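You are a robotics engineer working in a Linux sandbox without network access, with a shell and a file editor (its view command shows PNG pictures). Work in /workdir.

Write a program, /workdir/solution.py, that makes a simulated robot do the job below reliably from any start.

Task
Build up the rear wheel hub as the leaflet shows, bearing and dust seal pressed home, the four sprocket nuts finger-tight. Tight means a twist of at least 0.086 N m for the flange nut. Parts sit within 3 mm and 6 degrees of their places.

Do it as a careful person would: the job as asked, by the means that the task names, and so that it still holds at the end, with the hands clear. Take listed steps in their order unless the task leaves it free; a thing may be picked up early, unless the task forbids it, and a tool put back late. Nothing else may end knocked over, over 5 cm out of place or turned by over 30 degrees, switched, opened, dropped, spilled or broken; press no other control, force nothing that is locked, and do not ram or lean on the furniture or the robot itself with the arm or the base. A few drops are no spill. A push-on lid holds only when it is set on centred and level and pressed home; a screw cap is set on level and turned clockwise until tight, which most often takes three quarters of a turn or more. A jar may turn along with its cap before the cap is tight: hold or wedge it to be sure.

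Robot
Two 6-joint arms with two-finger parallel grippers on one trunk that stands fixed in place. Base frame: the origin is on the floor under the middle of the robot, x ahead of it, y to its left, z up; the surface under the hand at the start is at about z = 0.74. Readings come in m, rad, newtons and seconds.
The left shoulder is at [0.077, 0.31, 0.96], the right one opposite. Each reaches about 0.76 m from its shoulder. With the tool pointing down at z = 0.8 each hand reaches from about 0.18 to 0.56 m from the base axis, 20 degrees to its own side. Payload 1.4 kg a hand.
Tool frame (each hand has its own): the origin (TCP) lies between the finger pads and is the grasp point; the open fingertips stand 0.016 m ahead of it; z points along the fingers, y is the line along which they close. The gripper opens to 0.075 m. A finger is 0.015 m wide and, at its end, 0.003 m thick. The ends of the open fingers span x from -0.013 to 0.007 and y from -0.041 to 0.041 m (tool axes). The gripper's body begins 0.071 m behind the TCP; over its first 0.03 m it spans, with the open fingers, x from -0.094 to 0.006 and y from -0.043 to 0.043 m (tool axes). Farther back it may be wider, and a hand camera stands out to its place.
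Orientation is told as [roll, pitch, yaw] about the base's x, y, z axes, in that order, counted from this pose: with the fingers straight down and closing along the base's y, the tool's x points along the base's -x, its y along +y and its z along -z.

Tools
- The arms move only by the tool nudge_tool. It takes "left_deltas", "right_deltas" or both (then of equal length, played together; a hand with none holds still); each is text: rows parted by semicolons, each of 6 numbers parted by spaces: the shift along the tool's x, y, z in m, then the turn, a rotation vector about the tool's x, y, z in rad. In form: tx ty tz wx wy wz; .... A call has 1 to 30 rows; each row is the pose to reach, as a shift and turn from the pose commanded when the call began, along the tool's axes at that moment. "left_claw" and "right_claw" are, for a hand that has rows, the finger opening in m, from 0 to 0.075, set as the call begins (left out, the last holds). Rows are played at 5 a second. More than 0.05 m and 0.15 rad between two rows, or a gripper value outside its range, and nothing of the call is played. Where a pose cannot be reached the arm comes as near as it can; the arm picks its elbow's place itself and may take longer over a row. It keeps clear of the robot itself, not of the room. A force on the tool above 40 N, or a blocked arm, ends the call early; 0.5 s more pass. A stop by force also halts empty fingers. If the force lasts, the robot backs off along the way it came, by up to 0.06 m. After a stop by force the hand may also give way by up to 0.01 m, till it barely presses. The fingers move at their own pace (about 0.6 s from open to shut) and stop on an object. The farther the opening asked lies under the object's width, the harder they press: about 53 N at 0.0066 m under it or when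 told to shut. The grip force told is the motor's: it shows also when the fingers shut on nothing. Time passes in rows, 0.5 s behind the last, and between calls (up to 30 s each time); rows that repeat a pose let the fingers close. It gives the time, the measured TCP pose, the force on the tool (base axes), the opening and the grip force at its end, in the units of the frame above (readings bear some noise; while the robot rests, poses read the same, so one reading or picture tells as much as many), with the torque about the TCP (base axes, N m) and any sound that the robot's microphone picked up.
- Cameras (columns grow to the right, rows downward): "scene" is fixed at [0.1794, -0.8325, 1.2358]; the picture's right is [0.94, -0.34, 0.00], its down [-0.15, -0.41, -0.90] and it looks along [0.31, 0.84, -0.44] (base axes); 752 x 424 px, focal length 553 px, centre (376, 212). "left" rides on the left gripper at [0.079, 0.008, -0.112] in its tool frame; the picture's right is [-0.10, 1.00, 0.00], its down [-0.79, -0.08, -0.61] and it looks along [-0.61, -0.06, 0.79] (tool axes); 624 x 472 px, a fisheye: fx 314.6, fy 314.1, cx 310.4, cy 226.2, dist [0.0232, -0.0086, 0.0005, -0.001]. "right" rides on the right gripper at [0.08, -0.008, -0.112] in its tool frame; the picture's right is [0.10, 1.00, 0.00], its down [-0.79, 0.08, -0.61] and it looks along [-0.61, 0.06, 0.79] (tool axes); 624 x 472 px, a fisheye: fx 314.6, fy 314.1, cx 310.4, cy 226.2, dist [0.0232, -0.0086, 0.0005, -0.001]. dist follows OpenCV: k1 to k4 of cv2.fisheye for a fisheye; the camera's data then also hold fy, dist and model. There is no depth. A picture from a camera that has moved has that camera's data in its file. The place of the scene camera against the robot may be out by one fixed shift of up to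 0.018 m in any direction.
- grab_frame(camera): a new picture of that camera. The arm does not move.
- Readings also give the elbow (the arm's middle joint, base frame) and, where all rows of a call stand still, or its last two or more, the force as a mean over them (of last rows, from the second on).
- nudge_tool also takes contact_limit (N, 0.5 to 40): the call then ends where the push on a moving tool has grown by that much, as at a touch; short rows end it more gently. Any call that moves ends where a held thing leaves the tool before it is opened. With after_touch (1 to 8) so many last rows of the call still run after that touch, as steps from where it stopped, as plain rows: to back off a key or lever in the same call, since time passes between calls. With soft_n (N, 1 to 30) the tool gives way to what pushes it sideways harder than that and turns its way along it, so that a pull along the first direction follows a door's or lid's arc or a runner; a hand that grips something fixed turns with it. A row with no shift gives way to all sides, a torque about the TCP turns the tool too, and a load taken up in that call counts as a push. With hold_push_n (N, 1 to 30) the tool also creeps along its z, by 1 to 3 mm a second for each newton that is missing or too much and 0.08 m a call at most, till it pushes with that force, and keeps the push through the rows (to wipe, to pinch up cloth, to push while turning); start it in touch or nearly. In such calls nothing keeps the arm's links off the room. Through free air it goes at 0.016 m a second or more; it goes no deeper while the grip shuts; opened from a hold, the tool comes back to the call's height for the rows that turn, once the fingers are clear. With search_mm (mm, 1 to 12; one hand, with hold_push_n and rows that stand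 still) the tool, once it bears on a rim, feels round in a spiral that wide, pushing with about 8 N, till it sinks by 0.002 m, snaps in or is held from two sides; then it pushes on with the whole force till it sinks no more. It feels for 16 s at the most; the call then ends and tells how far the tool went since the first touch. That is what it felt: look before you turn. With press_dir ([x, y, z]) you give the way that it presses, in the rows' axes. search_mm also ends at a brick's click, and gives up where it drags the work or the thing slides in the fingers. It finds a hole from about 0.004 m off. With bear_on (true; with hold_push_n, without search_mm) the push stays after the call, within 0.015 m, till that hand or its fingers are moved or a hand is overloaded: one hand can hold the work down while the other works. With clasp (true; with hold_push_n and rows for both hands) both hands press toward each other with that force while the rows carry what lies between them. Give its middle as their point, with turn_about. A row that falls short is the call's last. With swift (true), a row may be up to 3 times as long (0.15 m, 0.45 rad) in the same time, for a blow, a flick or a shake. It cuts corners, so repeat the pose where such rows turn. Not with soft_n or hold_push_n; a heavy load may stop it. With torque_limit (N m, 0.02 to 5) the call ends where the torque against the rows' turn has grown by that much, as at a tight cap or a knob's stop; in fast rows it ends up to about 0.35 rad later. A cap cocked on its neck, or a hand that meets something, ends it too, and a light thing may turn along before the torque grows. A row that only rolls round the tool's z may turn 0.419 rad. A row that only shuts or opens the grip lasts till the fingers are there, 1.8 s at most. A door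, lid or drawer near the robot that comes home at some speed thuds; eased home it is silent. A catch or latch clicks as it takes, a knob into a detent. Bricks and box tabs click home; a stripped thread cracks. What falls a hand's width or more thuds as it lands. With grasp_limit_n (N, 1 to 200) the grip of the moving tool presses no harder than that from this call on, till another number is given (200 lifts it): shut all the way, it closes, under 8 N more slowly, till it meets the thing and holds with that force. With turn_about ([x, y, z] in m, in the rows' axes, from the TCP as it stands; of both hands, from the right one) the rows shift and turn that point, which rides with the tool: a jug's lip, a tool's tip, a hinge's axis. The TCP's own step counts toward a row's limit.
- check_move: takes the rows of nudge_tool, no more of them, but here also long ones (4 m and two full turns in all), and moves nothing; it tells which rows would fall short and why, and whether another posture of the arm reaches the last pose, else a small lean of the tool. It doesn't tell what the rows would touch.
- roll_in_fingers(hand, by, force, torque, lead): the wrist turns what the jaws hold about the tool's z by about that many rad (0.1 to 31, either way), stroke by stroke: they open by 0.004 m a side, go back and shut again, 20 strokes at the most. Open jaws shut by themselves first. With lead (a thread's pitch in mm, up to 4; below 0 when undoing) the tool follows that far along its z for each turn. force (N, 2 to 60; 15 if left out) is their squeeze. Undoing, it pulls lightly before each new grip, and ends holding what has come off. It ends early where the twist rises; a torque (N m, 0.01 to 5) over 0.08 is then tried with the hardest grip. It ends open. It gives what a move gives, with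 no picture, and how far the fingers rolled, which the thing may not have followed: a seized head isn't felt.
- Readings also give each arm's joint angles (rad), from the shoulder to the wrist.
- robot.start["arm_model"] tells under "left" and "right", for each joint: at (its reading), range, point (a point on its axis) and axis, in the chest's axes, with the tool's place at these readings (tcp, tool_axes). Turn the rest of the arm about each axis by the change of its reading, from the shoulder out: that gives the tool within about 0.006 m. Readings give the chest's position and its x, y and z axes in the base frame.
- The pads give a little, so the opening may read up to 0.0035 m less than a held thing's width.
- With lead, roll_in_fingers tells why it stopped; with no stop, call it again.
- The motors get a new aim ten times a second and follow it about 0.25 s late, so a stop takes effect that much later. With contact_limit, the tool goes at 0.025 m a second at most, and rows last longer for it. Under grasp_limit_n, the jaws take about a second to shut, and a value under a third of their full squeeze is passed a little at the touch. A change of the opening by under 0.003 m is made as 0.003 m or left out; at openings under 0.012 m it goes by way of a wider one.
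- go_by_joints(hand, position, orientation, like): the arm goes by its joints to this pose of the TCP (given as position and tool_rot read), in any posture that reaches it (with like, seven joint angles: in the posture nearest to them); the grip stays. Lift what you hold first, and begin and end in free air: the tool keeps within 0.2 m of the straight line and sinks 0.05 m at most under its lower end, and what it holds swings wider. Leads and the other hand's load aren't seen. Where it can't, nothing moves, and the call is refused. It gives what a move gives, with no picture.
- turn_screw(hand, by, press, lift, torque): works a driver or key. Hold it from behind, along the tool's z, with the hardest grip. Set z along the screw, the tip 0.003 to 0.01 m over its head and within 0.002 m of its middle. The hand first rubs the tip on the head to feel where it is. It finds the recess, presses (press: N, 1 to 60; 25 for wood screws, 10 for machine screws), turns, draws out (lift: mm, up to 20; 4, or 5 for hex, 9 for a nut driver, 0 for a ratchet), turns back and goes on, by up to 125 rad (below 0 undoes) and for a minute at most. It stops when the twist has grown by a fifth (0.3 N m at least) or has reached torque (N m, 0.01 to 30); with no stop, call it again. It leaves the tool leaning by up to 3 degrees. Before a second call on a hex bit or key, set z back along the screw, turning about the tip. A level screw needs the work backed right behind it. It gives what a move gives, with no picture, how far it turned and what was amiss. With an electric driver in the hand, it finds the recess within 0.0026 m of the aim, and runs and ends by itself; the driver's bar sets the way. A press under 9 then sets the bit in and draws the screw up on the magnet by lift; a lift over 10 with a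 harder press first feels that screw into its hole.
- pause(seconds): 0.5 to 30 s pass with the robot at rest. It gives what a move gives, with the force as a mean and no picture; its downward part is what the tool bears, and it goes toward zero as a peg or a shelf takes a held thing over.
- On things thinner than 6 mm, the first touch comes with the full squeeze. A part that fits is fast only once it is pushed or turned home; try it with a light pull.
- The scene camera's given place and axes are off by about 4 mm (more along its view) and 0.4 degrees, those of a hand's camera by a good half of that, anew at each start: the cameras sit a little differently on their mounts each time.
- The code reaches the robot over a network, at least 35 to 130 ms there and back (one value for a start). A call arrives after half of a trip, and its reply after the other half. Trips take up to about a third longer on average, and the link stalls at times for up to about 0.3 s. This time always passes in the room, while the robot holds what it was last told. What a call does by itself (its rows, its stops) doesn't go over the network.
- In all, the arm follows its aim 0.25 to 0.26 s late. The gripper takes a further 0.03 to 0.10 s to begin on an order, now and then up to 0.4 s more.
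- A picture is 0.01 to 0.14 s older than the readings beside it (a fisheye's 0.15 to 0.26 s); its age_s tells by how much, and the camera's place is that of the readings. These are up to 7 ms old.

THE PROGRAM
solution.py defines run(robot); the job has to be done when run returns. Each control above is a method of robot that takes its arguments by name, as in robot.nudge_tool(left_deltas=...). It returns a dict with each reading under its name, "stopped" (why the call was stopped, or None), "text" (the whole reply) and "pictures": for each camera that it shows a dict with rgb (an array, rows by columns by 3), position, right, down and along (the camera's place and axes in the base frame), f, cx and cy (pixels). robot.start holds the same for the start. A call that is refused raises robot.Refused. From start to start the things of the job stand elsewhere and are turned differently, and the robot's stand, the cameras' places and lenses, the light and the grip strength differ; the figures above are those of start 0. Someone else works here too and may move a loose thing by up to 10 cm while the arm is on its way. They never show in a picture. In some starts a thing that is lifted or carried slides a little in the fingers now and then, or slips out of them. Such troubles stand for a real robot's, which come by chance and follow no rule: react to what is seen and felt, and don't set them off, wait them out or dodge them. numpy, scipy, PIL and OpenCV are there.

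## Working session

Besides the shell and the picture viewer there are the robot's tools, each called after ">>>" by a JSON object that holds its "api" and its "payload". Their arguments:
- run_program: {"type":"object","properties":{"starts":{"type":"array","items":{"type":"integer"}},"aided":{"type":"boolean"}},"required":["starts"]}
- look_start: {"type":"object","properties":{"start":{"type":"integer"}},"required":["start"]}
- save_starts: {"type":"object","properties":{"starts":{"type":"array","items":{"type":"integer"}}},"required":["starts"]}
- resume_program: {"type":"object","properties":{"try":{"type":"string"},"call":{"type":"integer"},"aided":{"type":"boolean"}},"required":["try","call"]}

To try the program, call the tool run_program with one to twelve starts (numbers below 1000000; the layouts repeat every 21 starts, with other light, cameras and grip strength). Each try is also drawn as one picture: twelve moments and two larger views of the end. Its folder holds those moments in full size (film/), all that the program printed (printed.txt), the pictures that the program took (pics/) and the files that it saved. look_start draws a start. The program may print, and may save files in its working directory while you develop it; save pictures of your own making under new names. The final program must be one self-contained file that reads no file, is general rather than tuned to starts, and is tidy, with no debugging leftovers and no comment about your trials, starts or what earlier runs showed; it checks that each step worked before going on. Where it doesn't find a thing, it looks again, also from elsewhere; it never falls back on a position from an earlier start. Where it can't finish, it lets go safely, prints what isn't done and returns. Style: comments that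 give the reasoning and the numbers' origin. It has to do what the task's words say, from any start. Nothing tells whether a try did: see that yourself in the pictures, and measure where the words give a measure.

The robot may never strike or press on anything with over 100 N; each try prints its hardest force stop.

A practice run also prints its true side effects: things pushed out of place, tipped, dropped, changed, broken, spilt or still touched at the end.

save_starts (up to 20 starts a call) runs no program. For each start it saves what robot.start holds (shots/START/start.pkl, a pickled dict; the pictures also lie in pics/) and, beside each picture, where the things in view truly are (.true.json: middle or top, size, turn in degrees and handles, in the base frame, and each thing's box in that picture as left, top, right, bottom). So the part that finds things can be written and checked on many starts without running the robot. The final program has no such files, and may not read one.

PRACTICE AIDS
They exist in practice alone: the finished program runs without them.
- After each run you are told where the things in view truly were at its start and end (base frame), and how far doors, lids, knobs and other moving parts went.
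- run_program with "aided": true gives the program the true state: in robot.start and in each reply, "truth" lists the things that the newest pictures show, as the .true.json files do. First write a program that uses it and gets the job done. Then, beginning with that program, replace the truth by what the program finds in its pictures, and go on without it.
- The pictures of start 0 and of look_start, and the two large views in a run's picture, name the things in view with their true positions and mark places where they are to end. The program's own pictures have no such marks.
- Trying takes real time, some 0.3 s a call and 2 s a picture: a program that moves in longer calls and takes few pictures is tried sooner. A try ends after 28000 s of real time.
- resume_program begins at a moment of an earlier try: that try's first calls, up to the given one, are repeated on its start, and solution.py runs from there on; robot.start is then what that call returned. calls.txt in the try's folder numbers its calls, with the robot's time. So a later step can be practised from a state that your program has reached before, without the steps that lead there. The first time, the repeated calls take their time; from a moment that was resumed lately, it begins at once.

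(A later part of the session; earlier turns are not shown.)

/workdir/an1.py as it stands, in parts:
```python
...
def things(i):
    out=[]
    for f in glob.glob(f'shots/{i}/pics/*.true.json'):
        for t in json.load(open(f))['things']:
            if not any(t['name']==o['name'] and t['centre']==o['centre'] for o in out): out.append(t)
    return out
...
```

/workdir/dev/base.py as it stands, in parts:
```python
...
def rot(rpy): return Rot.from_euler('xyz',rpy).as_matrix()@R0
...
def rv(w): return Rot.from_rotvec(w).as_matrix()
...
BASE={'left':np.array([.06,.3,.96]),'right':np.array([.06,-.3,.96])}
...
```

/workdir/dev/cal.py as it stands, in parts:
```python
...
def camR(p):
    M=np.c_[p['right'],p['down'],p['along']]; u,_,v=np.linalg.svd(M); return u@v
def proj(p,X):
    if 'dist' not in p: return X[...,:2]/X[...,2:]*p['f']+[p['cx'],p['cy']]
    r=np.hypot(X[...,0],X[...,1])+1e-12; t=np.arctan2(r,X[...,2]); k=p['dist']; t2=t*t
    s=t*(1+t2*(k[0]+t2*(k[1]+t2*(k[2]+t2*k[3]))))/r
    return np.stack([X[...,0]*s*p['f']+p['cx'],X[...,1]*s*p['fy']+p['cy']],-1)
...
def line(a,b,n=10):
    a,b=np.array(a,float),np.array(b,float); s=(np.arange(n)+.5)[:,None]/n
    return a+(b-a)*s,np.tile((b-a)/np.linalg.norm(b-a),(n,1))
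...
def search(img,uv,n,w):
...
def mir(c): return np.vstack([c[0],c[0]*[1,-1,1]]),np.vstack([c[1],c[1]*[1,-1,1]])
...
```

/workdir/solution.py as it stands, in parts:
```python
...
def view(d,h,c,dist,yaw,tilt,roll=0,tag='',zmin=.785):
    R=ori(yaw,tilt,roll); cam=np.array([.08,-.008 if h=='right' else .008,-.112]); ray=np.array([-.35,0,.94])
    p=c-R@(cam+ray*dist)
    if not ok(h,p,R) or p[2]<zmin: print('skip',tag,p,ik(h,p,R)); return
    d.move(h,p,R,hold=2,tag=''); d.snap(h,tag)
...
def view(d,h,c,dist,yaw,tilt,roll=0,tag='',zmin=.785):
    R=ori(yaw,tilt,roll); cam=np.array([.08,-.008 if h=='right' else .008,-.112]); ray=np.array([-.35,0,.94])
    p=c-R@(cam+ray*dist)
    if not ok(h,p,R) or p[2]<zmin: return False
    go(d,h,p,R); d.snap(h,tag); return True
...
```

View /workdir/v/m.png

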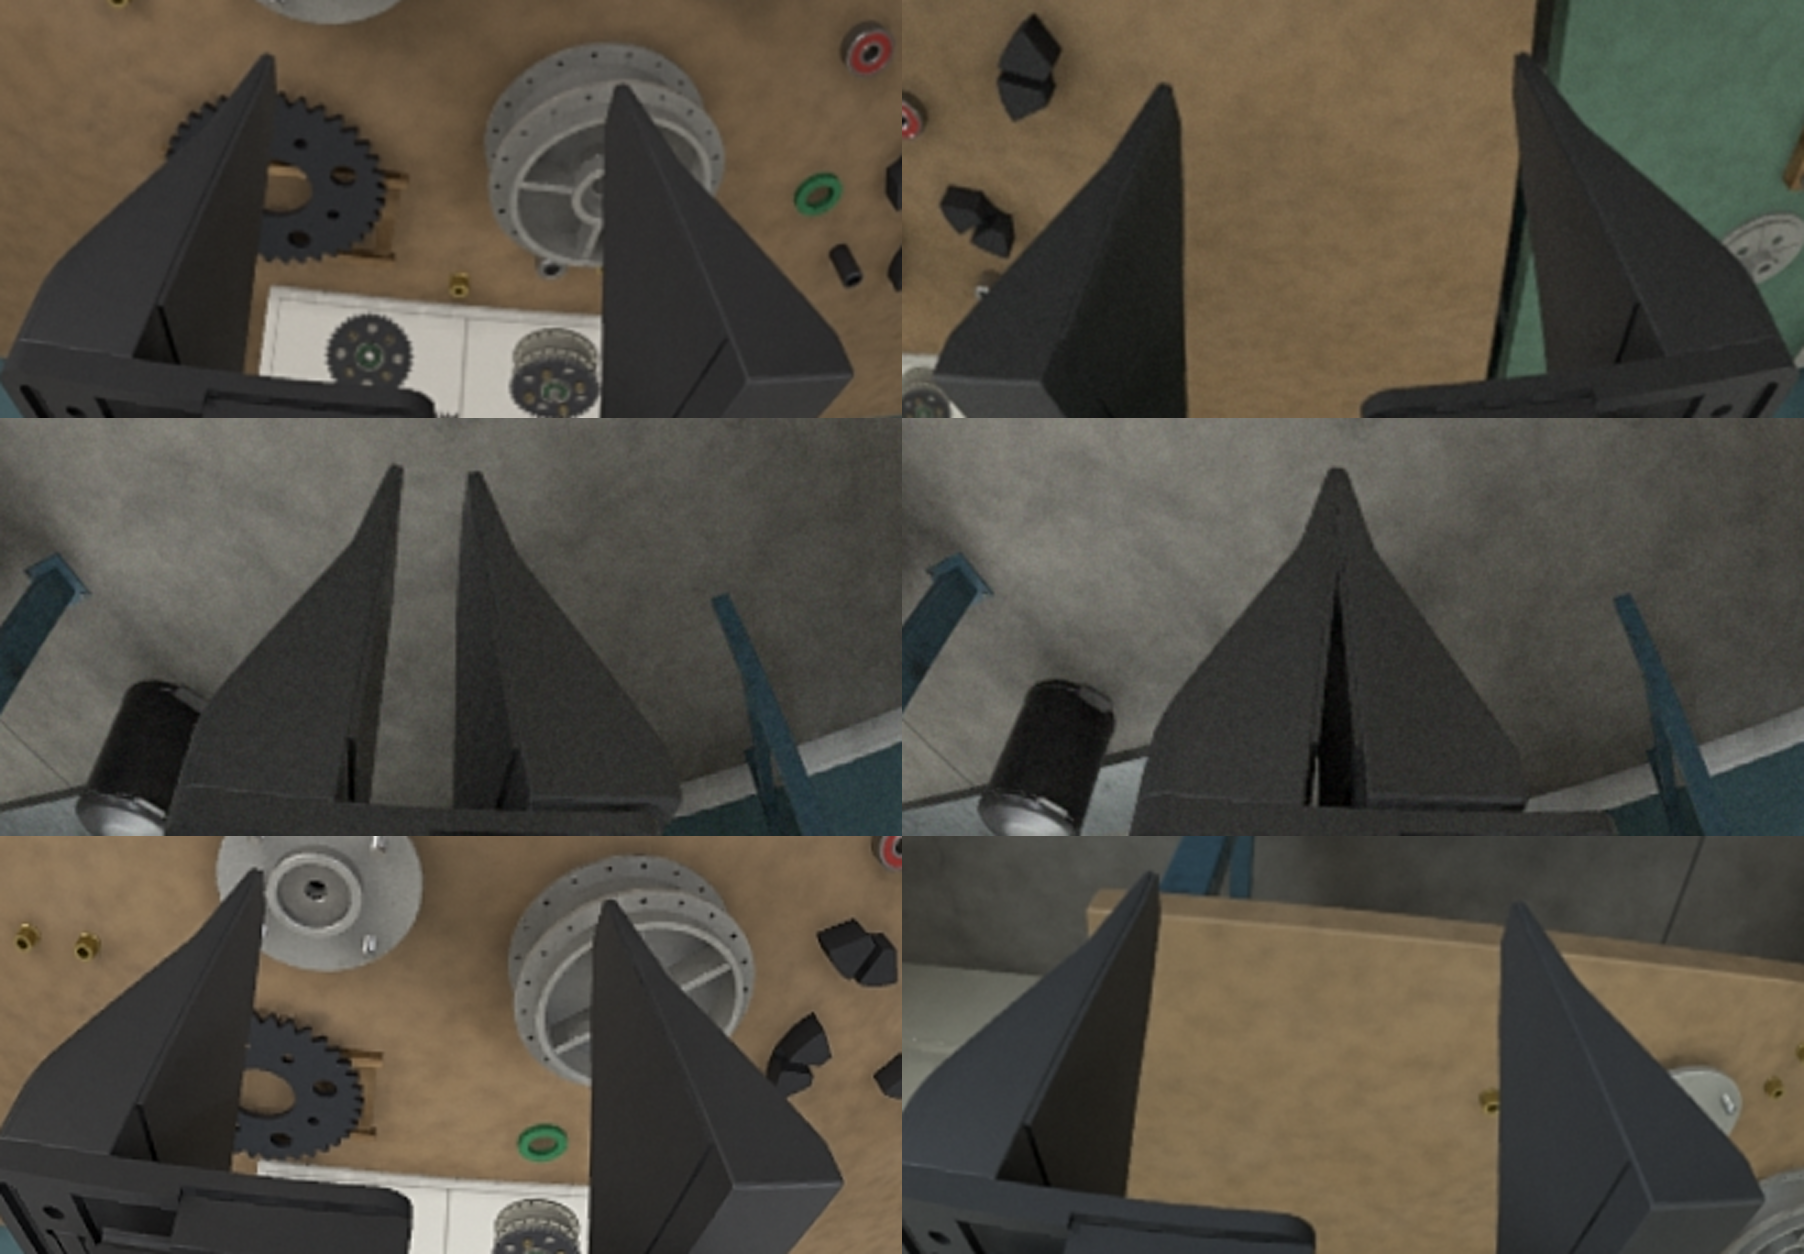

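```bash
cd /workdir && cat > dev/cal_fing.py <<'E'
from cal import *
V=[]
for i in range(20):
    s=pickle.load(open(f'/workdir/shots/{i}/start.pkl','rb'))
    for h in BASE: V.append((s['pictures'][h],np.array(s[h+'_position']),rot(s[h+'_tool_rot']),s[h+'_grip_width'],h))
par=dict(xf=.005,y0=.002,y1=.0055,y2=.017,z1=.017,z2=.045,xb=-.005,sl=1.1,dv=.03,zt=.016)
def curves(p,w):
    o=w/2; z=p['zt']; xf=p['xf']
    a,b,c=[xf,o+p['y0'],z],[xf,o+p['y1'],z-p['z1']],[xf,o+p['y2'],z-p['z2']]; d=[p['xb'],o,z]; e=[p['xb']-.035*p['sl'],o+.035*p['dv'],z-.035]
    C=[line(a,b,14),line(b,c,24),line(d,e,24),line([xf-.002,o,z],[p['xb']+.001,o,z],6),line([xf,o+.0005,z],[xf,o+.0015,z],2)]
    C=[mir(c) for c in C]; return np.vstack([c[0] for c in C]),np.vstack([c[1] for c in C]),np.concatenate([[k]*len(c[0]) for k,c in enumerate(C)])
vs=[]
for p,t,R,w,h in V:
    Rc=camR(p); v=dict(pic=p,R=Rc.T@R,t=Rc.T@(t-p['position']),w=w,x=np.zeros(6),h=h,img=cv2.GaussianBlur(p['rgb'].astype(np.float32),(0,0),.6)); vs.append(v)
fr=['xf','y0','y1','y2','z1','xb','sl','dv']
for it,wd in enumerate((12,12,8,6,5,4,3,3,2,2,2,2)):
    nv=len(vs); H=np.zeros((6*nv+len(fr),)*2); g=np.zeros(len(H)); E=[]
    for i,v in enumerate(vs):
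        P,T,lab=curves(par,v['w']); dP=[(curves({**par,k:par[k]+1e-5},v['w'])[0]-P)/1e-5 for k in fr]
        R=rv(v['x'][3:])@v['R']; t=rv(v['x'][3:])@v['t']+v['x'][:3]; p=v['pic']
        X=P@R.T+t; uv=proj(p,X); tt=proj(p,X+1e-4*T@R.T)-uv; tt/=np.linalg.norm(tt,axis=1)[:,None]; n=np.c_[-tt[:,1],tt[:,0]]
        e,s=search(v['img'],uv,n,wd); wt=np.clip(s/12,0,1)/(1+(e/(.3*wd))**2)/.6**2
        N=np.stack([((proj(p,X+1e-5*a)-uv)*n).sum(1)/1e-5 for a in np.eye(3)],1)
        J=np.c_[N,np.cross(X,N),np.stack([(N*(d@R.T)).sum(1) for d in dP],1)]; ix=np.r_[6*i:6*i+6,6*nv:len(H)]
        H[np.ix_(ix,ix)]+=(J*wt[:,None]).T@J; g[ix]+=J.T@(wt*e); pr=1/np.r_[[.002]*3,[.008]*3]**2
        H[ix[:6],ix[:6]]+=pr; g[ix[:6]]-=pr*v['x']; E.append(e); v.update(uv=uv,e=e)
    H[6*nv:,6*nv:]+=np.diag([1e5 if k not in('sl','dv') else 10 for k in fr])*(1e4 if it<2 else 1)
    x=np.linalg.solve(H,g)
    for i,v in enumerate(vs): v['x']+=x[6*i:6*i+6]
    for k,d in zip(fr,x[6*nv:]): par[k]+=d
print({k:round(v,5) for k,v in par.items()}); E=np.array(E); print(np.median(E,0).round(1)); print(np.median(abs(E)))
for h in BASE:
    X=np.array([v['x'] for v in vs if v['h']==h])*([1e3]*3+[57.3]*3); print(h,X.mean(0).round(2),X.std(0).round(2))
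ims=[]
for v in vs[:4]:
    im=cv2.resize(v['pic']['rgb'][160:330,110:520,::-1],None,fx=2,fy=2,interpolation=cv2.INTER_CUBIC)
    for u in v['uv']: cv2.circle(im,tuple((((u-[110,160]+.5)*2-.5)*16).astype(int)),16,(0,255,0),-1,cv2.LINE_AA,4)
    ims.append(im)
cv2.imwrite('/workdir/v/m.png',np.vstack([np.hstack(ims[:2]),np.hstack(ims[2:])]))
E
cd dev; python cal_fing.py
```

```text
{'xf': np.float64(0.00602), 'y0': np.float64(0.00289), 'y1': np.float64(0.00764), 'y2': np.float64(0.01522), 'z1': np.float64(0.02671), 'z2': 0.045, 'xb': np.float64(-0.00645), 'sl': np.float64(0.88161), 'dv': np.float64(0.03789), 'zt': 0.016}
[-0.  -0.1 -0.1 -0.  -0.  -0.  -0.  -0.  -0.1 -0.  -0.  -0.   0.  -0.1 -0.1 -0.  -0.  -0.  -0.1 -0.  -0.  -0.  -0.  -0.  -0.1 -0.1 -0.1  0.  -0.1 -0.  -0.   0.   0.   0.   0.   0.  -0.  -0.  -0.
  0.   0.   0.  -0.   0.   0.   0.  -0.   0.   0.  -0.  -0.   0.   0.1  0.  -0.  -0.  -0.  -0.1 -0.1 -0.  -0.  -0.  -0.  -0.  -0.  -0.   0.  -0.  -0.  -0.   0.  -0.   0.   0.   0.   0.  -0.5 -0.4
 -0.3 -0.2 -0.1  0.   0.2  0.2  0.3  0.5  0.4  0.4  0.3  0.3  0.2  0.1  0.2  0.  -0.  -0.1 -0.1 -0.2 -0.1 -0.2  0.7  0.5  0.4  0.2  0.1 -0.  -0.1 -0.3 -0.3 -0.4 -0.3 -0.3 -0.3 -0.2 -0.2 -0.  -0.
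  0.1  0.2  0.3  0.3  0.3  0.3  0.4 -0.   0.   0.1  0.  -0.  -0.2 -0.  -0.  -0.1 -0.  -0.   0.2  0.2 -0.1 -0.1  0.2]
0.10579061135649681
left [-0.06  1.27 -0.8  -0.12 -0.2   0.01] [0.85 1.18 2.74 0.16 0.13 0.16]
right [ 0.36  0.2  -1.05 -0.09 -0.15 -0.05] [1.2  1.68 3.28 0.11 0.16 0.11]
```

View /workdir/v/m.png

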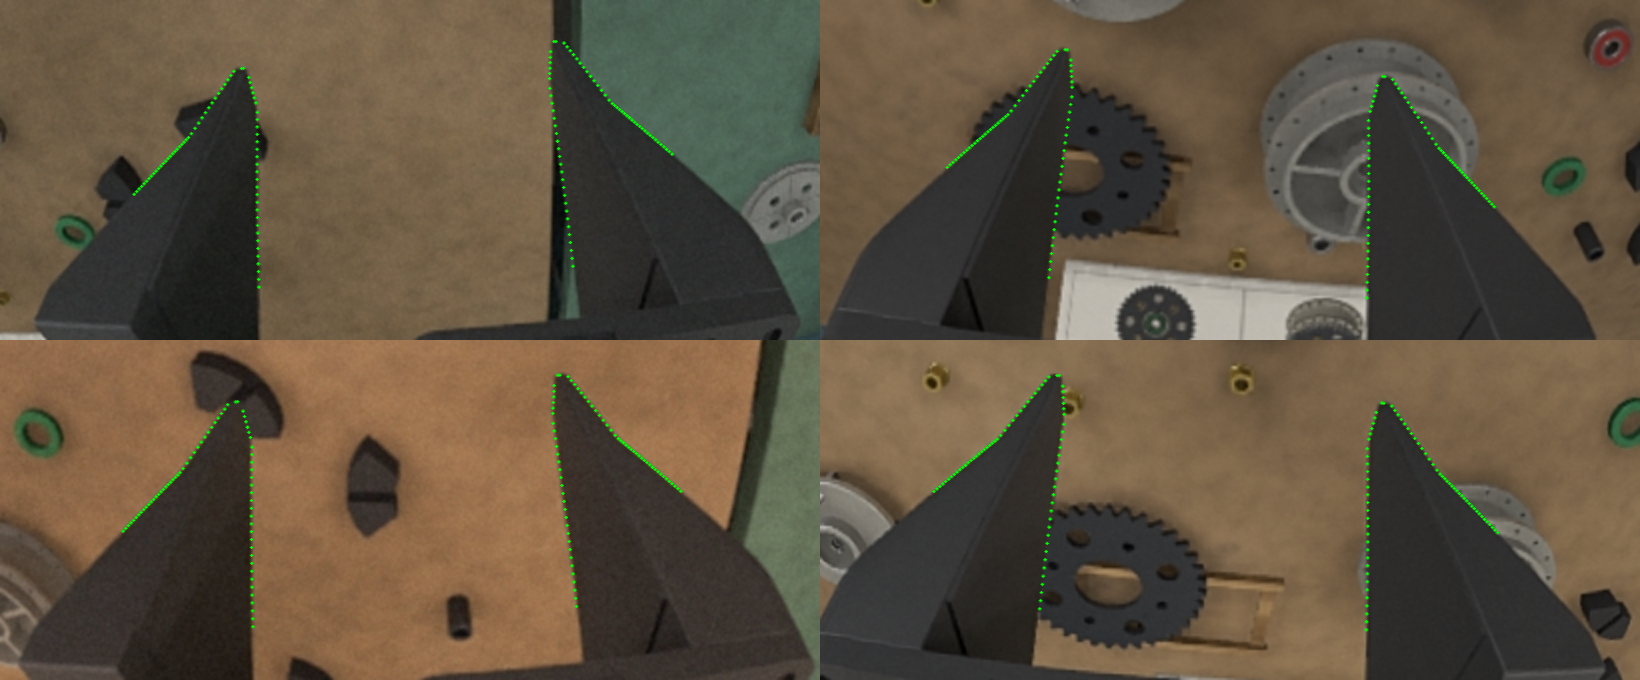

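```bash
cd /workdir
mkdir -p src && cat > src/a_geometry.py <<'E'
"""Builds up the rear wheel hub as its leaflet shows."""
import itertools

import cv2
import numpy as np
from scipy.spatial.transform import Rotation

MM = 1e-3
DEG = np.pi / 180
TABLE = 0.74                     # height of the bench; the arms are calibrated against it
UP = np.array([0.0, 0.0, 1.0])
DOWNWARD = np.diag([-1.0, 1.0, -1.0])    # the tool's axes at roll = pitch = yaw = 0


# ---------------------------------------------------------------- poses (4 x 4 matrices)

def rigid(rotation, position=(0, 0, 0)):
    pose = np.eye(4)
    pose[:3, :3], pose[:3, 3] = rotation, position
    return pose


def shift(x=0.0, y=0.0, z=0.0):
    return rigid(np.eye(3), (x, y, z))


def turn(x=0.0, y=0.0, z=0.0):
    return rigid(Rotation.from_rotvec([x, y, z]).as_matrix())


def upright(position, yaw=0.0):
    return shift(*position) @ turn(z=yaw)


def tool_pose(position, yaw, lean=0.0):
    """The fingers point down, swung forward by `lean` toward the heading `yaw`."""
    return upright(position, yaw) @ turn(y=-lean) @ rigid(DOWNWARD)


def inverse(pose):
    return np.linalg.inv(pose)


def apply(pose, points):
    return np.asarray(points) @ pose[:3, :3].T + pose[:3, 3]


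def moved(pose, step):
    """The pose shifted by step[:3] and turned about its own origin by step[3:], in outer axes."""
    return rigid(turn(*step[3:])[:3, :3] @ pose[:3, :3], pose[:3, 3] + step[:3])


def offset(start, end):
    """The step with which `moved` takes start to end; also for stacks of poses."""
    rotation = end[..., :3, :3] @ np.swapaxes(start[..., :3, :3], -1, -2)
    return np.concatenate([end[..., :3, 3] - start[..., :3, 3], Rotation.from_matrix(rotation).as_rotvec()], -1)


def heading(vector):
    return np.arctan2(vector[1], vector[0])


def yaw_of(pose):
    return heading(pose[:3, 0])


def tilt_of(pose):
    return np.arccos(np.clip(pose[2, 2], -1, 1))


def wrapped(angle, period=2 * np.pi):
    return (angle + period / 2) % period - period / 2


def length(vector):
    return np.linalg.norm(vector, axis=-1)


def spread(across, up, tilt, yaw):
    """Standard deviations of a pose, from millimetres and degrees."""
    return np.array([across * MM, across * MM, up * MM, tilt * DEG, tilt * DEG, yaw * DEG])

E
cat > src/b_shapes.py <<'E'

# ---------------------------------------------------------------- shapes
# Dimensions are in millimetres, measured on the parts; z counts from a part's foot.

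def arc(radius, z, start=0.0, end=2 * np.pi, at=(0, 0)):
    """Points about 2 mm apart on a level arc, each with the step to the next one."""
    count = max(int(abs(end - start) * max(radius / 2, 3.5)), 2)
    angle = start + (end - start) * (np.arange(count) + 0.5) / count
    cos, sin, pace = np.cos(angle), np.sin(angle), radius * (end - start) / count
    return np.c_[at[0] + radius * cos, at[1] + radius * sin, np.full(count, z), -sin * pace, cos * pace, 0 * cos]


def line(start, end):
    start, run = np.array(start, float), np.subtract(end, start)
    count = max(int(length(run) / 1.5), 2)
    return np.c_[start + run * (np.arange(count)[:, None] + 0.5) / count, np.tile(run / count, (count, 1))]


def mirrored(*edges):
    edges = np.vstack(edges)
    return np.vstack([edges, edges * [1, -1, 1, 1, -1, 1]])


def repeated(times, *edges):
    edges = np.vstack(edges).reshape(-1, 3)
    return np.vstack([apply(turn(z=2 * np.pi * k / times), edges).reshape(-1, 6) for k in range(times)])


def within(value, low, high):
    # The margin keeps an edge from being hidden by the faces that meet in it.
    return (value > low + 0.25) & (value < high - 0.25)


def rings(x, y, z, *sections):
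    """Whether points lie in any of the rings (inner radius, outer radius, bottom, top)."""
    radius = np.hypot(x, y)
    return np.any([within(radius, a, b) & within(z, c, d) for a, b, c, d in sections], axis=0)


def folded(x, y):
    """Maps a shape with the symmetry of a square onto its first eighth."""
    return np.maximum(abs(x), abs(y)), np.minimum(abs(x), abs(y))


class Shape:
    """Sharp edges, upright cylinders (x, y, radius, bottom, top) and a test for `inside`."""

    def __init__(self, edges, solid, barrels=()):
        self.edges, self.solid, self.barrels = np.vstack(edges) * MM, solid, barrels
        self.radius = length(self.edges[:, :2]).max()
        self.height = self.edges[:, 2].max()

    def contains(self, points):
        return self.solid(*np.moveaxis(points / MM, -1, 0))

    def outline(self, eye):
        """The sharp edges and, as seen from `eye`, the flanks of the cylinders."""
        edges = [self.edges]
        for x, y, radius, low, high in self.barrels:
            toward = eye[:2] / MM - (x, y)
            half = np.arccos(min(radius / length(toward), 1))
            for angle in heading(toward) + np.array([-half, half]):
                foot = x + radius * np.cos(angle), y + radius * np.sin(angle)
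                edges.append(line((*foot, low), (*foot, high)) * MM)
        return np.vstack(edges)


def fingers(opening):
    """Both fingers in the tool's frame: wedges with a straight front and a slanting back."""
    half = opening / MM / 2
    corners = [(6, half + 2.9, 16), (6, half + 7.64, -10.7), (6, half + 15.2, -29)]
    edges = mirrored(line(*corners[:2]), line(*corners[1:]), line((-6.45, half, 16), (-37.3, half + 1.33, -19)),
                     line((4, half, 16), (-5.5, half, 16)), line((6, half + 0.5, 16), (6, half + 2, 16)))
    return Shape([edges], lambda x, y, z: np.zeros(x.shape, bool))


def hand(opening):
    """The fingers and the rail above them, a little oversize, as something that hides other things."""
    def solid(x, y, z):
        rise, out = 16 - z, abs(y) - opening / MM / 2
        thick = np.maximum(3.9 + 0.18 * rise, -2.4 + 0.42 * rise)
        finger = (rise > -0.7) & (x < 6.8) & (x > -7.5 - 0.95 * rise) & (out > -0.7) & (out < thick)
        return finger | ((rise > 56) & (x < 7) & (x > -100) & (out < 25))
    return Shape([line((0, 0, -60), (0, 0, 16))], solid)


def hub_solid(x, y, z):
    rib = (folded(x, y)[1] < 2.35) & rings(x, y, z, (19, 60, 0, 59.1))
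    return rib | rings(x, y, z, (56.3, 60.5, 0, 62), (10, 60, 0, 37.8), (57, 72, 46.5, 50.3), (57, 72, 4, 8),
                       (18.9, 24, 0, 61.5), (10, 24, 0, 49.7))


HUB = Shape([arc(72, 50.3), arc(72, 46.5), arc(60.5, 62), arc(56.3, 62), arc(56.3, 37.8),
             arc(24, 61.5), arc(18.9, 61.5), arc(18.9, 49.7), arc(10, 49.7),
             repeated(4, mirrored(line((27, 2.6, 59.1), (54, 2.6, 59.1))))], hub_solid)

STUD = 45.3 / np.sqrt(2)
STUDS = [(STUD, STUD), (-STUD, STUD), (-STUD, -STUD), (STUD, -STUD)]


def carrier_solid(x, y, z):
    stud = rings(abs(x) - STUD, abs(y) - STUD, z, (-1, 4, 17, 40))
    return stud | rings(x, y, z, (5.9, 58, 16.5, 22.7), (20.1, 25.8, 17, 35.4), (5.9, 25, 17, 28))


CARRIER = Shape([arc(58, 22.7), arc(58, 16.5), arc(25.8, 35.4), arc(20.1, 35.4), arc(20.1, 28), arc(5.9, 28),
                 repeated(4, arc(3.1, 41, at=STUDS[0]))], carrier_solid, [(*at, 4, 23, 39.5) for at in STUDS])


def sprocket_solid(x, y, z):
    x, y = folded(x, y)
    return rings(x, y, z, (26.4, 71, 0, 6)) & (np.hypot(x - 50, y) > 9.1) & (np.hypot(x - STUD, y - STUD) > 4.6)


SPROCKET = Shape([edge for z in (0, 6) for edge in (
    arc(26.4, z), repeated(4, arc(4.4, z, at=STUDS[0]), arc(8.9, z, at=(50, 0))))], sprocket_solid)


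def damper_shape():
    """Two lobes on a thin bridge, about the axis of the hub that they fit; x runs through the slot."""
    inner, outer, slot, end, top = 24.5, 55.5, 4.5, 3.0, 22
    span = {r: (np.arcsin(slot / r), np.pi / 4 - np.arcsin(end / r)) for r in (inner, outer)}
    corner = lambda r, k, z: (r * np.cos(span[r][k]), r * np.sin(span[r][k]), z)
    edges = [line(corner(inner, 0, top), corner(outer, 0, top))]
    for z in (0, top):
        edges += [arc(inner, z, *span[inner]), arc(outer, z, *span[outer]), line(corner(inner, 1, z), corner(outer, 1, z))]
    edges += [line(corner(r, k, 3), corner(r, k, top)) for r in span for k in (0, 1)]

    def solid(x, y, z):
        return rings(x, y, z, (inner, outer, 0, top)) & ((x - abs(y)) / np.sqrt(2) > end + 0.3) & ((abs(y) > slot + 0.3) | (z < 2))
    return Shape([mirrored(*edges)], solid)


def bush(inner, outer, top, *marks):
    """A plain ring; `marks` are the radii of further circles on its top."""
    return Shape([arc(r, z) for r in (inner, outer) for z in (0, top)] + [arc(r, top) for r in marks],
                 lambda x, y, z: rings(x, y, z, (inner, outer, 0, top)), [(0, 0, outer, 0, top)])


DAMPER = damper_shape()
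TUBE = bush(6, 9.25, 34)
BEARING = bush(6, 18.5, 12)
SEAL = bush(12, 19.5, 8)
COLLAR = bush(6, 11.5, 22)
NUT = bush(4, 7, 12)

E
cat > src/c_view.py <<'E'

# ---------------------------------------------------------------- pictures and the fitting of shapes to them

SIGHT_STEPS = np.r_[np.arange(1.2, 20, 1.0), np.arange(20, 130, 2.0)] * MM


def camera_pose(picture):
    left, _, right = np.linalg.svd(np.c_[picture["right"], picture["down"], picture["along"]])
    return rigid(left @ right, picture["position"])


class Fit:
    """Where a shape was found, what the picture alone tells of that, and how well its edges matched."""

    def __init__(self, pose, weight, match, extent):
        self.pose, self.weight, self.match, self.extent = pose, weight, match, extent


class View:
    """A picture of a hand's fisheye camera, taken at the joint readings `joints`."""

    def __init__(self, picture, arm, joints, opening):
        self.rgb, self.arm, self.joints, self.opening = picture["rgb"], arm, joints, opening
        self.focal = np.array([picture["f"], picture["fy"]])
        self.centre = np.array([picture["cx"], picture["cy"]])
        self.bend = np.r_[np.asarray(picture["dist"])[::-1], 1]
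        self.image = cv2.GaussianBlur(self.rgb.astype(np.float32), (0, 0), 0.6)
        self.locate()

    def locate(self):
        """Takes up the arm's newest calibration."""
        self.tool = self.arm.true_pose(self.joints)
        self.camera = self.tool @ self.arm.mount()
        self.eye, self.to_camera = self.camera[:3, 3], inverse(self.camera)

    def project(self, points):
        points = apply(self.to_camera, points)
        aside = length(points[..., :2]) + 1e-12
        angle = np.arctan2(aside, points[..., 2])
        scale = angle * np.polyval(self.bend, np.minimum(angle, 1.5) ** 2) / aside
        return points[..., :2] * scale[..., None] * self.focal + self.centre

    def on_level(self, pixels, z):
        """The points at height z that these pixels show."""
        flat = (np.asarray(pixels, float) - self.centre) / self.focal
        angle = bent = length(flat) + 1e-12
        for _ in range(4):
            angle = bent / np.polyval(self.bend, angle ** 2)
        rays = np.concatenate([flat * (np.sin(angle) / bent)[..., None], np.cos(angle)[..., None]], -1)
        rays = rays @ self.camera[:3, :3].T
        return self.eye + rays * ((z - self.eye[2]) / np.minimum(rays[..., 2], -0.02))[..., None]

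    def in_frame(self, pixels, margin=5):
        return np.all((pixels > margin) & (pixels < np.array(self.rgb.shape[1::-1]) - 1 - margin), axis=-1)

    def hidden(self, points, things):
        """Which points lie behind any of the (shape, pose) pairs."""
        toward = self.eye - points
        sight = points[:, None] + (toward / length(toward)[:, None])[:, None] * SIGHT_STEPS[:, None]
        hidden = np.zeros(len(points), bool)
        for shape, pose in things:
            hidden |= shape.contains(apply(inverse(pose), sight)).any(axis=1)
        return hidden

    def behind_hand(self, points):
        toward = self.eye - points
        # The hand lies between 0.06 and 0.2 m from its camera.
        ranges = np.minimum(np.arange(0.06, 0.2, 1.5 * MM), length(toward)[:, None] - MM)
        sight = self.eye - (toward / length(toward)[:, None])[:, None] * ranges[..., None]
        return hand(self.opening).contains(apply(inverse(self.tool), sight)).any(axis=1)

    def seen_edges(self, shape, pose, others, past_hand=True):
        """The shape's edges, in its own frame, that nothing hides."""
        edges = shape.outline(apply(inverse(pose), self.eye))
        edges = edges[self.in_frame(self.project(apply(pose, edges[:, :3])))]
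        points = apply(pose, edges[:, :3])
        hidden = self.hidden(points, [(shape, pose), *others])
        return edges[~(hidden | self.behind_hand(points))] if past_hand else edges[~hidden]

    def trace(self, edges, pose):
        """Points, pixels, the unit normals there and the pixels that each point stands for."""
        points = apply(pose, edges[:, :3])
        pixels = self.project(points)
        along = self.project(points + edges[:, 3:] @ pose[:3, :3].T * 0.1) - pixels
        extent = length(along) + 1e-9
        return points, pixels, along[:, ::-1] * [-1, 1] / extent[:, None], extent * 10

    def nearest_edges(self, pixels, normals, reach):
        """How far along each normal the likeliest step in colour lies, and its contrast."""
        steps = np.arange(-reach - 1, reach + 1.01, 0.5)
        colours = 0
        for aside in (-1, 0, 1):
            spots = (pixels + aside * normals[:, ::-1] * [-1, 1])[:, None] + normals[:, None] * steps[:, None]
            colours = colours + cv2.remap(self.image, spots.astype(np.float32), None, cv2.INTER_CUBIC) / 3
        slope = length(colours[:, 2:] - colours[:, :-2])
        before, here, after, steps = slope[:, :-2], slope[:, 1:-1], slope[:, 2:], steps[2:-2]
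        merit = np.where((here >= before) & (here > after), np.sqrt(here) * np.exp(-(steps / reach) ** 2), 0)
        best = np.arange(len(merit)), merit.argmax(axis=1)
        peak = 0.25 * (before[best] - after[best]) / np.minimum(before[best] - 2 * here[best] + after[best], -1e-6)
        brightness = colours[:, 3:-3][best].mean(axis=1)
        return steps[best[1]] + np.clip(peak, -0.5, 0.5), (merit[best] > 0) * here[best] / (3 + 0.03 * brightness)

    def fit(self, shape, guess, doubt, others=(), reach=4, past_hand=True):
        """Moves the shape from `guess` (standard deviations `doubt`) until its edges lie on the picture's."""
        pose, prior = guess, np.diag(1 / doubt ** 2)
        reaches = [r for r in (12, 9, 7, 5, 4, 3) if r <= reach] + [2.5, 2, 2, 1.5, 1.5]
        for count, reach in enumerate(reaches):
            if count in (0, len(reaches) - 3):
                edges = self.seen_edges(shape, pose, others, past_hand)
            if len(edges) < 8:
                return Fit(guess, np.zeros((6, 6)), 0.0, 0.0)
            points, pixels, normals, extent = self.trace(edges, pose)
            miss, contrast = self.nearest_edges(pixels, normals, reach)
            slopes = np.stack([((self.project(points + 1e-5 * axis) - pixels) * normals).sum(1) for axis in np.eye(3)], 1) / 1e-5
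            jacobian = np.c_[slopes, np.cross(points - pose[:3, 3], slopes)]
            # An edge is good to a quarter of a pixel over stretches of 15 pixels: about one unit of weight a pixel.
            weights = extent * np.minimum(contrast, 1) / (1 + (miss / (0.3 * reach)) ** 2) * min(1, (2 / reach) ** 2)
            weight = jacobian.T @ (jacobian * weights[:, None])
            pose = moved(pose, np.linalg.solve(weight + prior, jacobian.T @ (weights * miss) - prior @ offset(guess, pose)))
        hits = np.minimum(contrast, 1) * np.exp(-(miss / 0.8) ** 2)
        return Fit(pose, weight, np.average(hits, weights=extent), extent.sum())

    def slide(self, shape, pose, radius, others=(), past_hand=True):
        """The pose swung about the camera, by up to `radius` pixels, to where its edges match best."""
        edges = self.seen_edges(shape, pose, others, past_hand)
        if len(edges) < 8:
            return pose
        points, pixels, normals, extent = self.trace(edges, pose)
        blurred = cv2.GaussianBlur(self.image, (0, 0), 1.2)
        slope = (cv2.Sobel(blurred, -1, 1, 0) + 1j * cv2.Sobel(blurred, -1, 0, 1)) / 8
        slope = np.take_along_axis(slope, abs(slope).argmax(axis=2)[..., None], 2)[..., 0]
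        # Squared, a gradient no longer tells which side is the brighter.
        field = np.pad(slope ** 2 / (abs(slope) ** 2 + 4), radius)
        score = 0
        for (u, v), normal, size in zip(np.round(pixels).astype(int), normals, extent):
            score = score + size * (field[v:v + 2 * radius + 1, u:u + 2 * radius + 1] * complex(normal[0], -normal[1]) ** 2).real
        best = np.array(np.unravel_index(score.argmax(), score.shape)[::-1]) - radius
        ray = points.mean(axis=0) - self.eye
        slopes = [self.project(self.eye + ray + 1e-5 * np.cross(axis, ray)) - self.project(self.eye + ray) for axis in np.eye(3)]
        swing = np.linalg.pinv(np.transpose(slopes) / 1e-5, rcond=1e-3) @ best
        return shift(*self.eye) @ turn(*swing) @ shift(*-self.eye) @ pose

E
cat > src/d_arm.py <<'E'

# ---------------------------------------------------------------- the arms

SHOULDERS = {"left": np.array([0.06, 0.3, 0.96]), "right": np.array([0.06, -0.3, 0.96])}
# From the arm's model: shoulder offset, upper arm, forearm (across, along), wrist, and the TCP
# along and beside the roll axis.
SHOULDER, UPPER, FORE, WRIST, REACH, ASIDE = 0.02, 0.264, (0.06, 0.245), 0.074, 0.1663, 0.044
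FORE_LENGTH, FORE_ANGLE = np.hypot(*FORE), np.arctan2(*FORE)
STIFFNESS = np.array([80.0, 80.0, 80.0, 10.0, 10.0, 10.0])
# What may be amiss with an arm, as standard deviations: the zero of each joint, the sag of
# three joints, the place and the tilt of its foot, and the camera's seat (shift, turn).
ERROR_SIZES = np.r_[np.array([1.5, 1.5, 1.5, 4, 2, 4, 0.4, 0.4, 0.6]) * DEG, [12 * MM] * 3, [0.7 * DEG] * 2,
                    np.array([1.5, 1.5, 3.5]) * MM, [0.25 * DEG] * 3]


def forward(joints):
    """The TCP's pose, from the shoulder, for one set of joint angles or a stack of them."""
    swing, upper, elbow, pitch, side, roll = np.moveaxis(joints, -1, 0)
    fore, wrist = upper + elbow - FORE_ANGLE, upper + elbow + pitch
    out = SHOULDER + UPPER * np.sin(upper) + FORE_LENGTH * np.sin(fore) + WRIST * np.sin(wrist)
    up = UPPER * np.cos(upper) + FORE_LENGTH * np.cos(fore) + WRIST * np.cos(wrist)
    axes = (Rotation.from_euler("ZYX", np.stack([swing, wrist, side], -1)) * Rotation.from_rotvec(roll[..., None] * UP)).as_matrix()
    pose = np.zeros(axes.shape[:-2] + (4, 4))
    pose[..., :3, :3], pose[..., 3, 3] = axes, 1
    pose[..., :3, 3] = np.stack([out * np.cos(swing), out * np.sin(swing), up], -1) + axes @ [ASIDE, 0, REACH]
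    return pose


def backward(pose):
    """The joint angles, elbow up, for a pose from the shoulder; a stretched arm if it is too far."""
    wrist = apply(pose, (-ASIDE, 0, -REACH))
    swing = heading(wrist)
    x, _, z = (turn(z=-swing) @ pose)[:3, :3].T
    slope = np.arctan2(z[0], z[2]) % (2 * np.pi)
    out, up = length(wrist[:2]) - SHOULDER - WRIST * np.sin(slope), wrist[2] - WRIST * np.cos(slope)
    bend = np.arccos(np.clip((out ** 2 + up ** 2 - UPPER ** 2 - FORE_LENGTH ** 2) / (2 * UPPER * FORE_LENGTH), -1, 1))
    upper = np.arctan2(out, up) - np.arctan2(FORE_LENGTH * np.sin(bend), UPPER + FORE_LENGTH * np.cos(bend))
    level = np.array([np.cos(slope), 0, -np.sin(slope)])
    roll = np.arctan2(np.cross(level, x) @ z, level @ x)
    return np.array([swing, upper, bend + FORE_ANGLE, slope - upper - bend - FORE_ANGLE, -np.arcsin(z[1]), roll])


def joint_errors(joints, errors):
    """What the joints truly have over their readings: their zeros, and a sag with the links' weight."""
    upper, fore, wrist = np.moveaxis(np.sin(np.cumsum(joints[..., 1:4], -1) - [0, FORE_ANGLE, 0]), -1, 0)
    elbow, none = fore + 0.4 * wrist, 0 * wrist
    return errors[:6] + np.stack([none, errors[6] * (1.5 * upper + elbow), errors[7] * elbow, errors[8] * wrist, none, none], -1)


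def jacobian(joints):
    return offset(forward(joints), forward(joints + 1e-5 * np.eye(6))).T / 1e-5


class Arm:
    """One arm with its camera. Poses are true ones; joint angles are as the motors read them."""

    def __init__(self, robot, side, readings):
        self.robot, self.side, self.readings = robot, side, readings
        self.errors = np.zeros(len(ERROR_SIZES))
        self.given_mount = inverse(self.read_pose()) @ camera_pose(robot.start["pictures"][side])
        self.aim = self.joints()

    # -- what the arm reads, and where it truly is

    def read_pose(self):
        axes = Rotation.from_euler("xyz", self.readings[self.side + "_tool_rot"]).as_matrix() @ DOWNWARD
        return rigid(axes, self.readings[self.side + "_position"])

    def joints(self, read=None):
        return backward(shift(*-SHOULDERS[self.side]) @ (self.read_pose() if read is None else read))

    def opening(self):
        return self.readings[self.side + "_grip_width"]

    def foot(self, errors):
        return shift(*SHOULDERS[self.side] + errors[9:12]) @ turn(*errors[12:14])

    def mount(self, errors=None):
        errors = self.errors if errors is None else errors
        return self.given_mount @ shift(*errors[14:17]) @ turn(*errors[17:20])

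    def true_pose(self, joints, errors=None):
        errors = self.errors if errors is None else errors
        return self.foot(errors) @ forward(joints + joint_errors(joints, errors))

    def pose(self):
        return self.true_pose(self.joints())

    def solve(self, pose):
        true = backward(inverse(self.foot(self.errors)) @ pose)
        return true - joint_errors(true - self.errors[:6], self.errors)

    def slack(self, pose):
        """How many radians the tightest joint has to spare at this pose; below 0 it is out of reach."""
        joints = self.solve(pose)
        stretch = joints[2] + min(self.errors[2], 0) - FORE_ANGLE
        return min(stretch - 0.25, 1.5 - abs(joints[3]), 1.4 - abs(joints[4]), 2.0 - abs(joints[5]), joints[1] + 0.1)

    # -- moving

    def play(self, path, claw=None, **options):
        """Commands a list of joint angles, one a row. Returns why the call stopped early, if it did."""
        for first in range(0, len(path), 30):
            rows = np.array(path[first:first + 30])
            steps = offset(np.eye(4), inverse(forward(self.aim)) @ forward(rows))
            options[self.side + "_deltas"] = "; ".join(" ".join(f"{value:.5f}" for value in step) for step in steps)
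            if claw is not None:
                options[self.side + "_claw"] = float(np.clip(claw, 0, 0.075))
            reply = self.robot.nudge_tool(**options)
            self.readings.update(reply)
            self.aim = rows[-1]
            if reply["stopped"]:
                self.aim = self.joints()
                return reply["stopped"]
        return None

    def rows_to(self, joints, pace=35 * MM, start=None):
        """Even steps of the joints, short enough for the limits of a row (0.05 m, 0.15 rad)."""
        start = self.aim if start is None else start
        for count in itertools.count(1):
            path = np.linspace(start, joints, count + 1)
            poses = forward(path)
            steps = offset(poses[:-1], poses[1:])
            if length(steps[:, :3]).max() <= pace and length(steps[:, 3:]).max() <= 0.14:
                return list(path[1:])

    def go(self, pose, claw=None, pace=35 * MM, rest=1):
        path = self.rows_to(self.solve(pose), pace)
        return self.play(path + path[-1:] * rest, claw)

    def look(self):
        picture = self.robot.grab_frame(camera=self.side)["pictures"][self.side]
        return View(picture, self, self.joints(camera_pose(picture) @ inverse(self.given_mount)), self.opening())


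class Calibration:
    """Finds both arms' errors from pictures of their own fingers and of parts that stand on the bench."""

    def __init__(self, arms):
        self.arms, self.sightings, self.finger_sightings, self.landmarks = arms, [], [], {}

    @staticmethod
    def whitener(fit, floor):
        """Scales a pose's residual to unit variance; `floor` is what the model itself leaves unexplained."""
        return np.linalg.inv(np.linalg.cholesky(np.linalg.inv(fit.weight + np.diag(1 / spread(300, 300, 90, 90) ** 2)) + np.diag(floor ** 2)))

    def add(self, view, fit, name):
        self.landmarks.setdefault(name, np.r_[fit.pose[:2, 3], yaw_of(fit.pose)])
        self.sightings.append((view.arm, view.joints, view.to_camera @ fit.pose, self.whitener(fit, spread(0.7, 0.7, 0.15, 0.15)), name))

    def add_fingers(self, view):
        shape = fingers(view.opening)
        fit = view.fit(shape, view.slide(shape, view.tool, 12, past_hand=False), spread(4, 4, 0.3, 0.3), reach=5, past_hand=False)
        if fit.match > 0.6:
            self.finger_sightings.append((view.arm, view.tool, view.to_camera @ fit.pose, self.whitener(fit, spread(0.1, 0.1, 0.05, 0.05))))
        return fit

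    def landmark(self, name, places=None):
        x, y, yaw = (places or self.landmarks)[name]
        return upright((x, y, TABLE), yaw)

    def residuals(self, values):
        count = len(ERROR_SIZES)
        places = dict(zip(self.landmarks, values[len(self.arms) * count:].reshape(-1, 3)))
        poses = {name: self.landmark(name, places) for name in places}
        blocks = []
        for index, arm in enumerate(self.arms):
            errors = values[index * count:(index + 1) * count]
            mount = arm.mount(errors)
            blocks += [white @ offset(tool, tool @ mount @ seen) for who, tool, seen, white in self.finger_sightings if who is arm]
            own = [sighting[1:] for sighting in self.sightings if sighting[0] is arm]
            if own:
                joints, seen, white, names = zip(*own)
                miss = offset(np.array([poses[name] for name in names]), arm.true_pose(np.array(joints), errors) @ mount @ np.array(seen))
                miss[:, 5] = wrapped(miss[:, 5], np.pi / 2)
                blocks += list(np.einsum("nij,nj->ni", white, miss))
        return np.array(blocks)

    def solve(self):
        values = np.concatenate([arm.errors for arm in self.arms] + list(self.landmarks.values()))
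        prior = np.r_[np.tile(1 / ERROR_SIZES ** 2, len(self.arms)), np.zeros(3 * len(self.landmarks))]
        for count in range(4):
            miss = self.residuals(values)
            slopes = np.stack([(self.residuals(values + step) - miss).ravel() for step in 1e-6 * np.eye(len(values))], 1) / 1e-6
            # Once the estimate is near, a sighting that disagrees with the rest counts for less.
            weights = np.repeat(1 / (1 + (miss ** 2).sum(axis=1) / 25 * (count > 0)), 6)
            values = values - np.linalg.solve(slopes.T @ (slopes * weights[:, None]) + np.diag(prior + 1),
                                              slopes.T @ (weights * miss.ravel()) + prior * values)
        for arm in self.arms:
            arm.errors, values = np.split(values, [len(ERROR_SIZES)])
        self.landmarks = dict(zip(self.landmarks, values.reshape(-1, 3)))
        return miss

E
cat > dev/xlib.py <<'E'

# ---- development helpers
import pickle, time, os
np.set_printoptions(precision=4,suppress=True,linewidth=200)
class Spy:
    """wraps the robot: counts calls, keeps the truth"""
    def __init__(s,robot,n=0): s.robot=robot; s.start=robot.start; s.n=n; s.truth=list(robot.start.get('truth') or []); s.Refused=robot.Refused; s.calls=[]; s.seen=[]
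    def __getattr__(s,k):
        def f(**a):
            r=getattr(s.robot,k)(**a); s.n+=1; s.last=r
            if k=='grab_frame': s.seen=r.get('truth') or []
            return r
        return f
def truth_pose(t):
    T=upright((*t['centre'][:2],t['foot_top_z'][0]),t['yaw']*DEG)
    return T@shift(-.0375) if 'damper' in t['name'] else T
def extra(r): return ' | '.join(l for l in r['text'].split('\n') if not l.startswith(('time','left_','right_','chest')) and 'joints allow' not in l and l)
def note(arm,tag='',target=None):
    r=arm.readings; h=arm.side; P=arm.pose()
    print(tag,'#%d'%arm.robot.n,'t%.0f'%r['time'],'p',((P[:3,3]-[0,0,TABLE])*1e3).round(1),'' if target is None else 'err %s'%(offset(target,P)*([1e3]*3+[57.3]*3)).round(1),'F',r[h+'_force'],'w',r[h+'_grip_width'],r[h+'_grip_force'],extra(r))
def draw(view,items,name,zoom=None,half=None):
    pts=[]
    for shape,pose,*o in items:
        e=view.seen_edges(shape,pose,o[0] if o else ())
        if len(e)==0: continue
        _,px,n,_=view.trace(e,pose); m,c=view.nearest_edges(px,n,2); pts.append(np.c_[px,(abs(m)<.6)&(c>.5)])
    pts=np.vstack(pts) if pts else np.array([[312,230,0.]])
    c=(pts[:,:2].max(0)+pts[:,:2].min(0))/2; hw=half or max(35,np.ptp(pts[:,:2],axis=0).max()/2+10); sc=280/hw
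    M=np.array([[sc,0,280-c[0]*sc],[0,sc,280-c[1]*sc]]); im=cv2.warpAffine(view.rgb[...,::-1].copy(),M,(560,560),flags=cv2.INTER_CUBIC)
    for u in pts: cv2.circle(im,tuple(int(v) for v in (u[:2]@M[:,:2].T+M[:,2])*16),18,(0,255,0) if u[2] else (0,0,255),-1,cv2.LINE_AA,4)
    if name: cv2.imwrite(name,im)
    return im
def look_pose(arm,point,distance,yaw,lean,roll=0,ray=(-.35,0,.94)):
    T=tool_pose((0,0,0),yaw,lean)@turn(z=roll)
    return shift(*(point-T[:3,:3]@(arm.given_mount[:3,3]+np.array(ray)*distance)))@T
def calibrate(R,arms,hub,car):
    cal=Calibration(arms); rng=np.random.default_rng(1)
    for arm in arms: arm.go(tool_pose((.25,.42*np.sign(SHOULDERS[arm.side][1]),.98),0))
    for arm in arms:
        n=0
        for k in range(3000):
            az=heading(hub[:3,3]-SHOULDERS[arm.side])
            P=look_pose(arm,hub[:3,3]+np.r_[rng.uniform(-.07,.07,2),.05],rng.uniform(.19,.3),az+rng.uniform(-1.3,1.3),rng.uniform(-.15,.55),rng.uniform(-1,1)*(k%2))
            if arm.slack(P)<.1 or P[2,3]<.88 or P[0,3]>hub[0,3]: continue
            arm.go(P,rest=4); v=arm.look(); ff=cal.add_fingers(v) if n<3 else None
            g=cal.landmark('hub') if 'hub' in cal.landmarks else hub
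            f=v.fit(HUB,v.slide(HUB,g,60 if n<3 else 20),spread(20,20,4,5),reach=9); f=v.fit(HUB,f.pose,spread(20,20,4,5))
            if f.match>.45: cal.add(v,f,'hub'); m=cal.solve()
            print(arm.side,n,'match %.2f ext %d'%(f.match,f.extent),'innov',(offset(g,f.pose)*([1e3]*3+[57.3]*3)).round(1),ff and round(ff.match,2)); n+=1
            if n>=10: break
        arm.go(tool_pose((.25,.42*np.sign(SHOULDERS[arm.side][1]),.98),0))
        print(np.degrees(arm.errors[:9]).round(1),(arm.errors[9:12]*1e3).round(1),(arm.errors[14:17]*1e3).round(1),'chi',(m**2).sum(1).round(0))
    return cal
def checkpoint(name,R,arms,**state):
    pickle.dump(dict(n=R.n,arms=[(a.side,a.errors,a.given_mount,a.aim) for a in arms],**state),open(name+'.pkl','wb')); print('CHECKPOINT',name,R.n)
def restore(robot,path):
    S=pickle.load(open(path,'rb')); R=Spy(robot,S['n']); readings=dict(S['readings']); arms=[]
    for side,errors,mount,aim in S['arms']:
        a=Arm.__new__(Arm); a.robot,a.side,a.readings,a.errors,a.given_mount,a.aim=R,side,readings,errors,mount,aim; arms.append(a)
    return R,arms,S
E
cat > dev/x1.py <<'E'
def run(robot):
    R=Spy(robot); readings=dict(robot.start); arms=[Arm(R,s,readings) for s in SHOULDERS]
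    T=lambda n:[truth_pose(t) for t in R.truth if n in t['name']]
    cal=calibrate(R,arms,T('hub')[0],None); D=cal.landmark('hub')[:3,3]-T('hub')[0][:3,3]; print('frame shift',D)
    R.pause(seconds=.5)
    checkpoint('cal',R,arms,readings={k:v for k,v in readings.items() if k!='pictures'},hub=cal.landmark('hub'),truth=R.truth,D=D)
    log=[]
    for name,k in (('tube',0),('bearing',0),('seal',0),('collar',0),('nut',0),('nut',1),('damper',0),('carrier',0),('chain',0)):
        P=T(name)[k]; c=P[:3,3]+D+[0,0,.01]
        if name=='damper': c=apply(P,(.04,0,.01))+D
        arm=min(arms,key=lambda a:length(c-SHOULDERS[a.side])); az=heading(c-SHOULDERS[arm.side]); n=0
        for dy,lean,dist in ((0,0,.2),(1.2,0,.2),(-1.2,0,.2),(0,-.3,.2),(.5,.45,.21),(-.5,.3,.2),(0,.6,.22),(0,.3,.24),(.6,.2,.24),(-.7,.5,.22)):
            for dd in (0,.02,.04):
                Q=look_pose(arm,c,dist+dd,az+dy,lean,ray=(-.5,0,.866))
                if Q[2,3]>.825: break
            if arm.slack(Q)<.02 or Q[2,3]<.825: continue
            arm.go(Q,rest=4); v=arm.look(); log.append((name,k,P,v.rgb,v.camera,v.tool,v.opening)); n+=1
            if n>=5: break
        arm.go(tool_pose((.28,.36*np.sign(SHOULDERS[arm.side][1]),.95),0))
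    pickle.dump(dict(log=log,D=D,pic={k:v for k,v in R.start['pictures']['left'].items()}),open('log.pkl','wb'))
E
cat > dev/mk.sh <<'E'
#!/bin/bash
cd /workdir; cat src/[a-d]_*.py dev/xlib.py "$@" > solution.py; python -m py_compile solution.py
E
chmod +x dev/mk.sh; dev/mk.sh dev/x1.py; python - <<'E'
import sys; sys.path.insert(0,'/workdir')
from solution import *
q=np.array([.3,.5,1.2,1.0,.2,.7]); print(backward(forward(q)))
s=pickle.load(open('/workdir/shots/0/start.pkl','rb'))
class R: start=s
for h in SHOULDERS:
    a=Arm(R,h,s); print(a.joints(),s[h+'_joint angles'])
    c=Calibration([a]); v=View(s['pictures'][h],a,a.joints(),.075); t=time.time(); f=c.add_fingers(v); c.solve(); print(f.match,f.extent,a.errors[14:],time.time()-t)
    T=upright((.508,-.075,.74),0); t=time.time(); f=v.fit(HUB,v.slide(HUB,T,50),spread(20,20,4,5),reach=9); print(f.match,f.extent,offset(T,f.pose),time.time()-t)
E
```

```text
[0.3 0.5 1.2 1.  0.2 0.7]
[ 0.5276  0.0838  1.641   1.4105 -0.0229  0.5258] [-0.529, 0.082, 0.0, 1.642, 1.408, 1.593, -0.527]Traceback (most recent call last):
  File "<stdin>", line 8, in <module>
  File "/workdir/solution.py", line 523, in add_fingers
    fit = view.fit(shape, view.slide(shape, view.tool, 12, past_hand=False), spread(4, 4, 0.3, 0.3), reach=5, past_hand=False)
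  File "/workdir/solution.py", line 341, in fit
    miss, contrast = self.nearest_edges(pixels, normals, reach)
                     ~~~~~~~~~~~~~~~~~~^^^^^^^^^^^^^^^^^^^^^^^^
  File "/workdir/solution.py", line 328, in nearest_edges
    brightness = colours[:, 3:-3][best].mean(axis=1)
                 ~~~~~~~~~~~~~~~~^^^^^^
IndexError: index 19 is out of bounds for axis 1 with size 19
```

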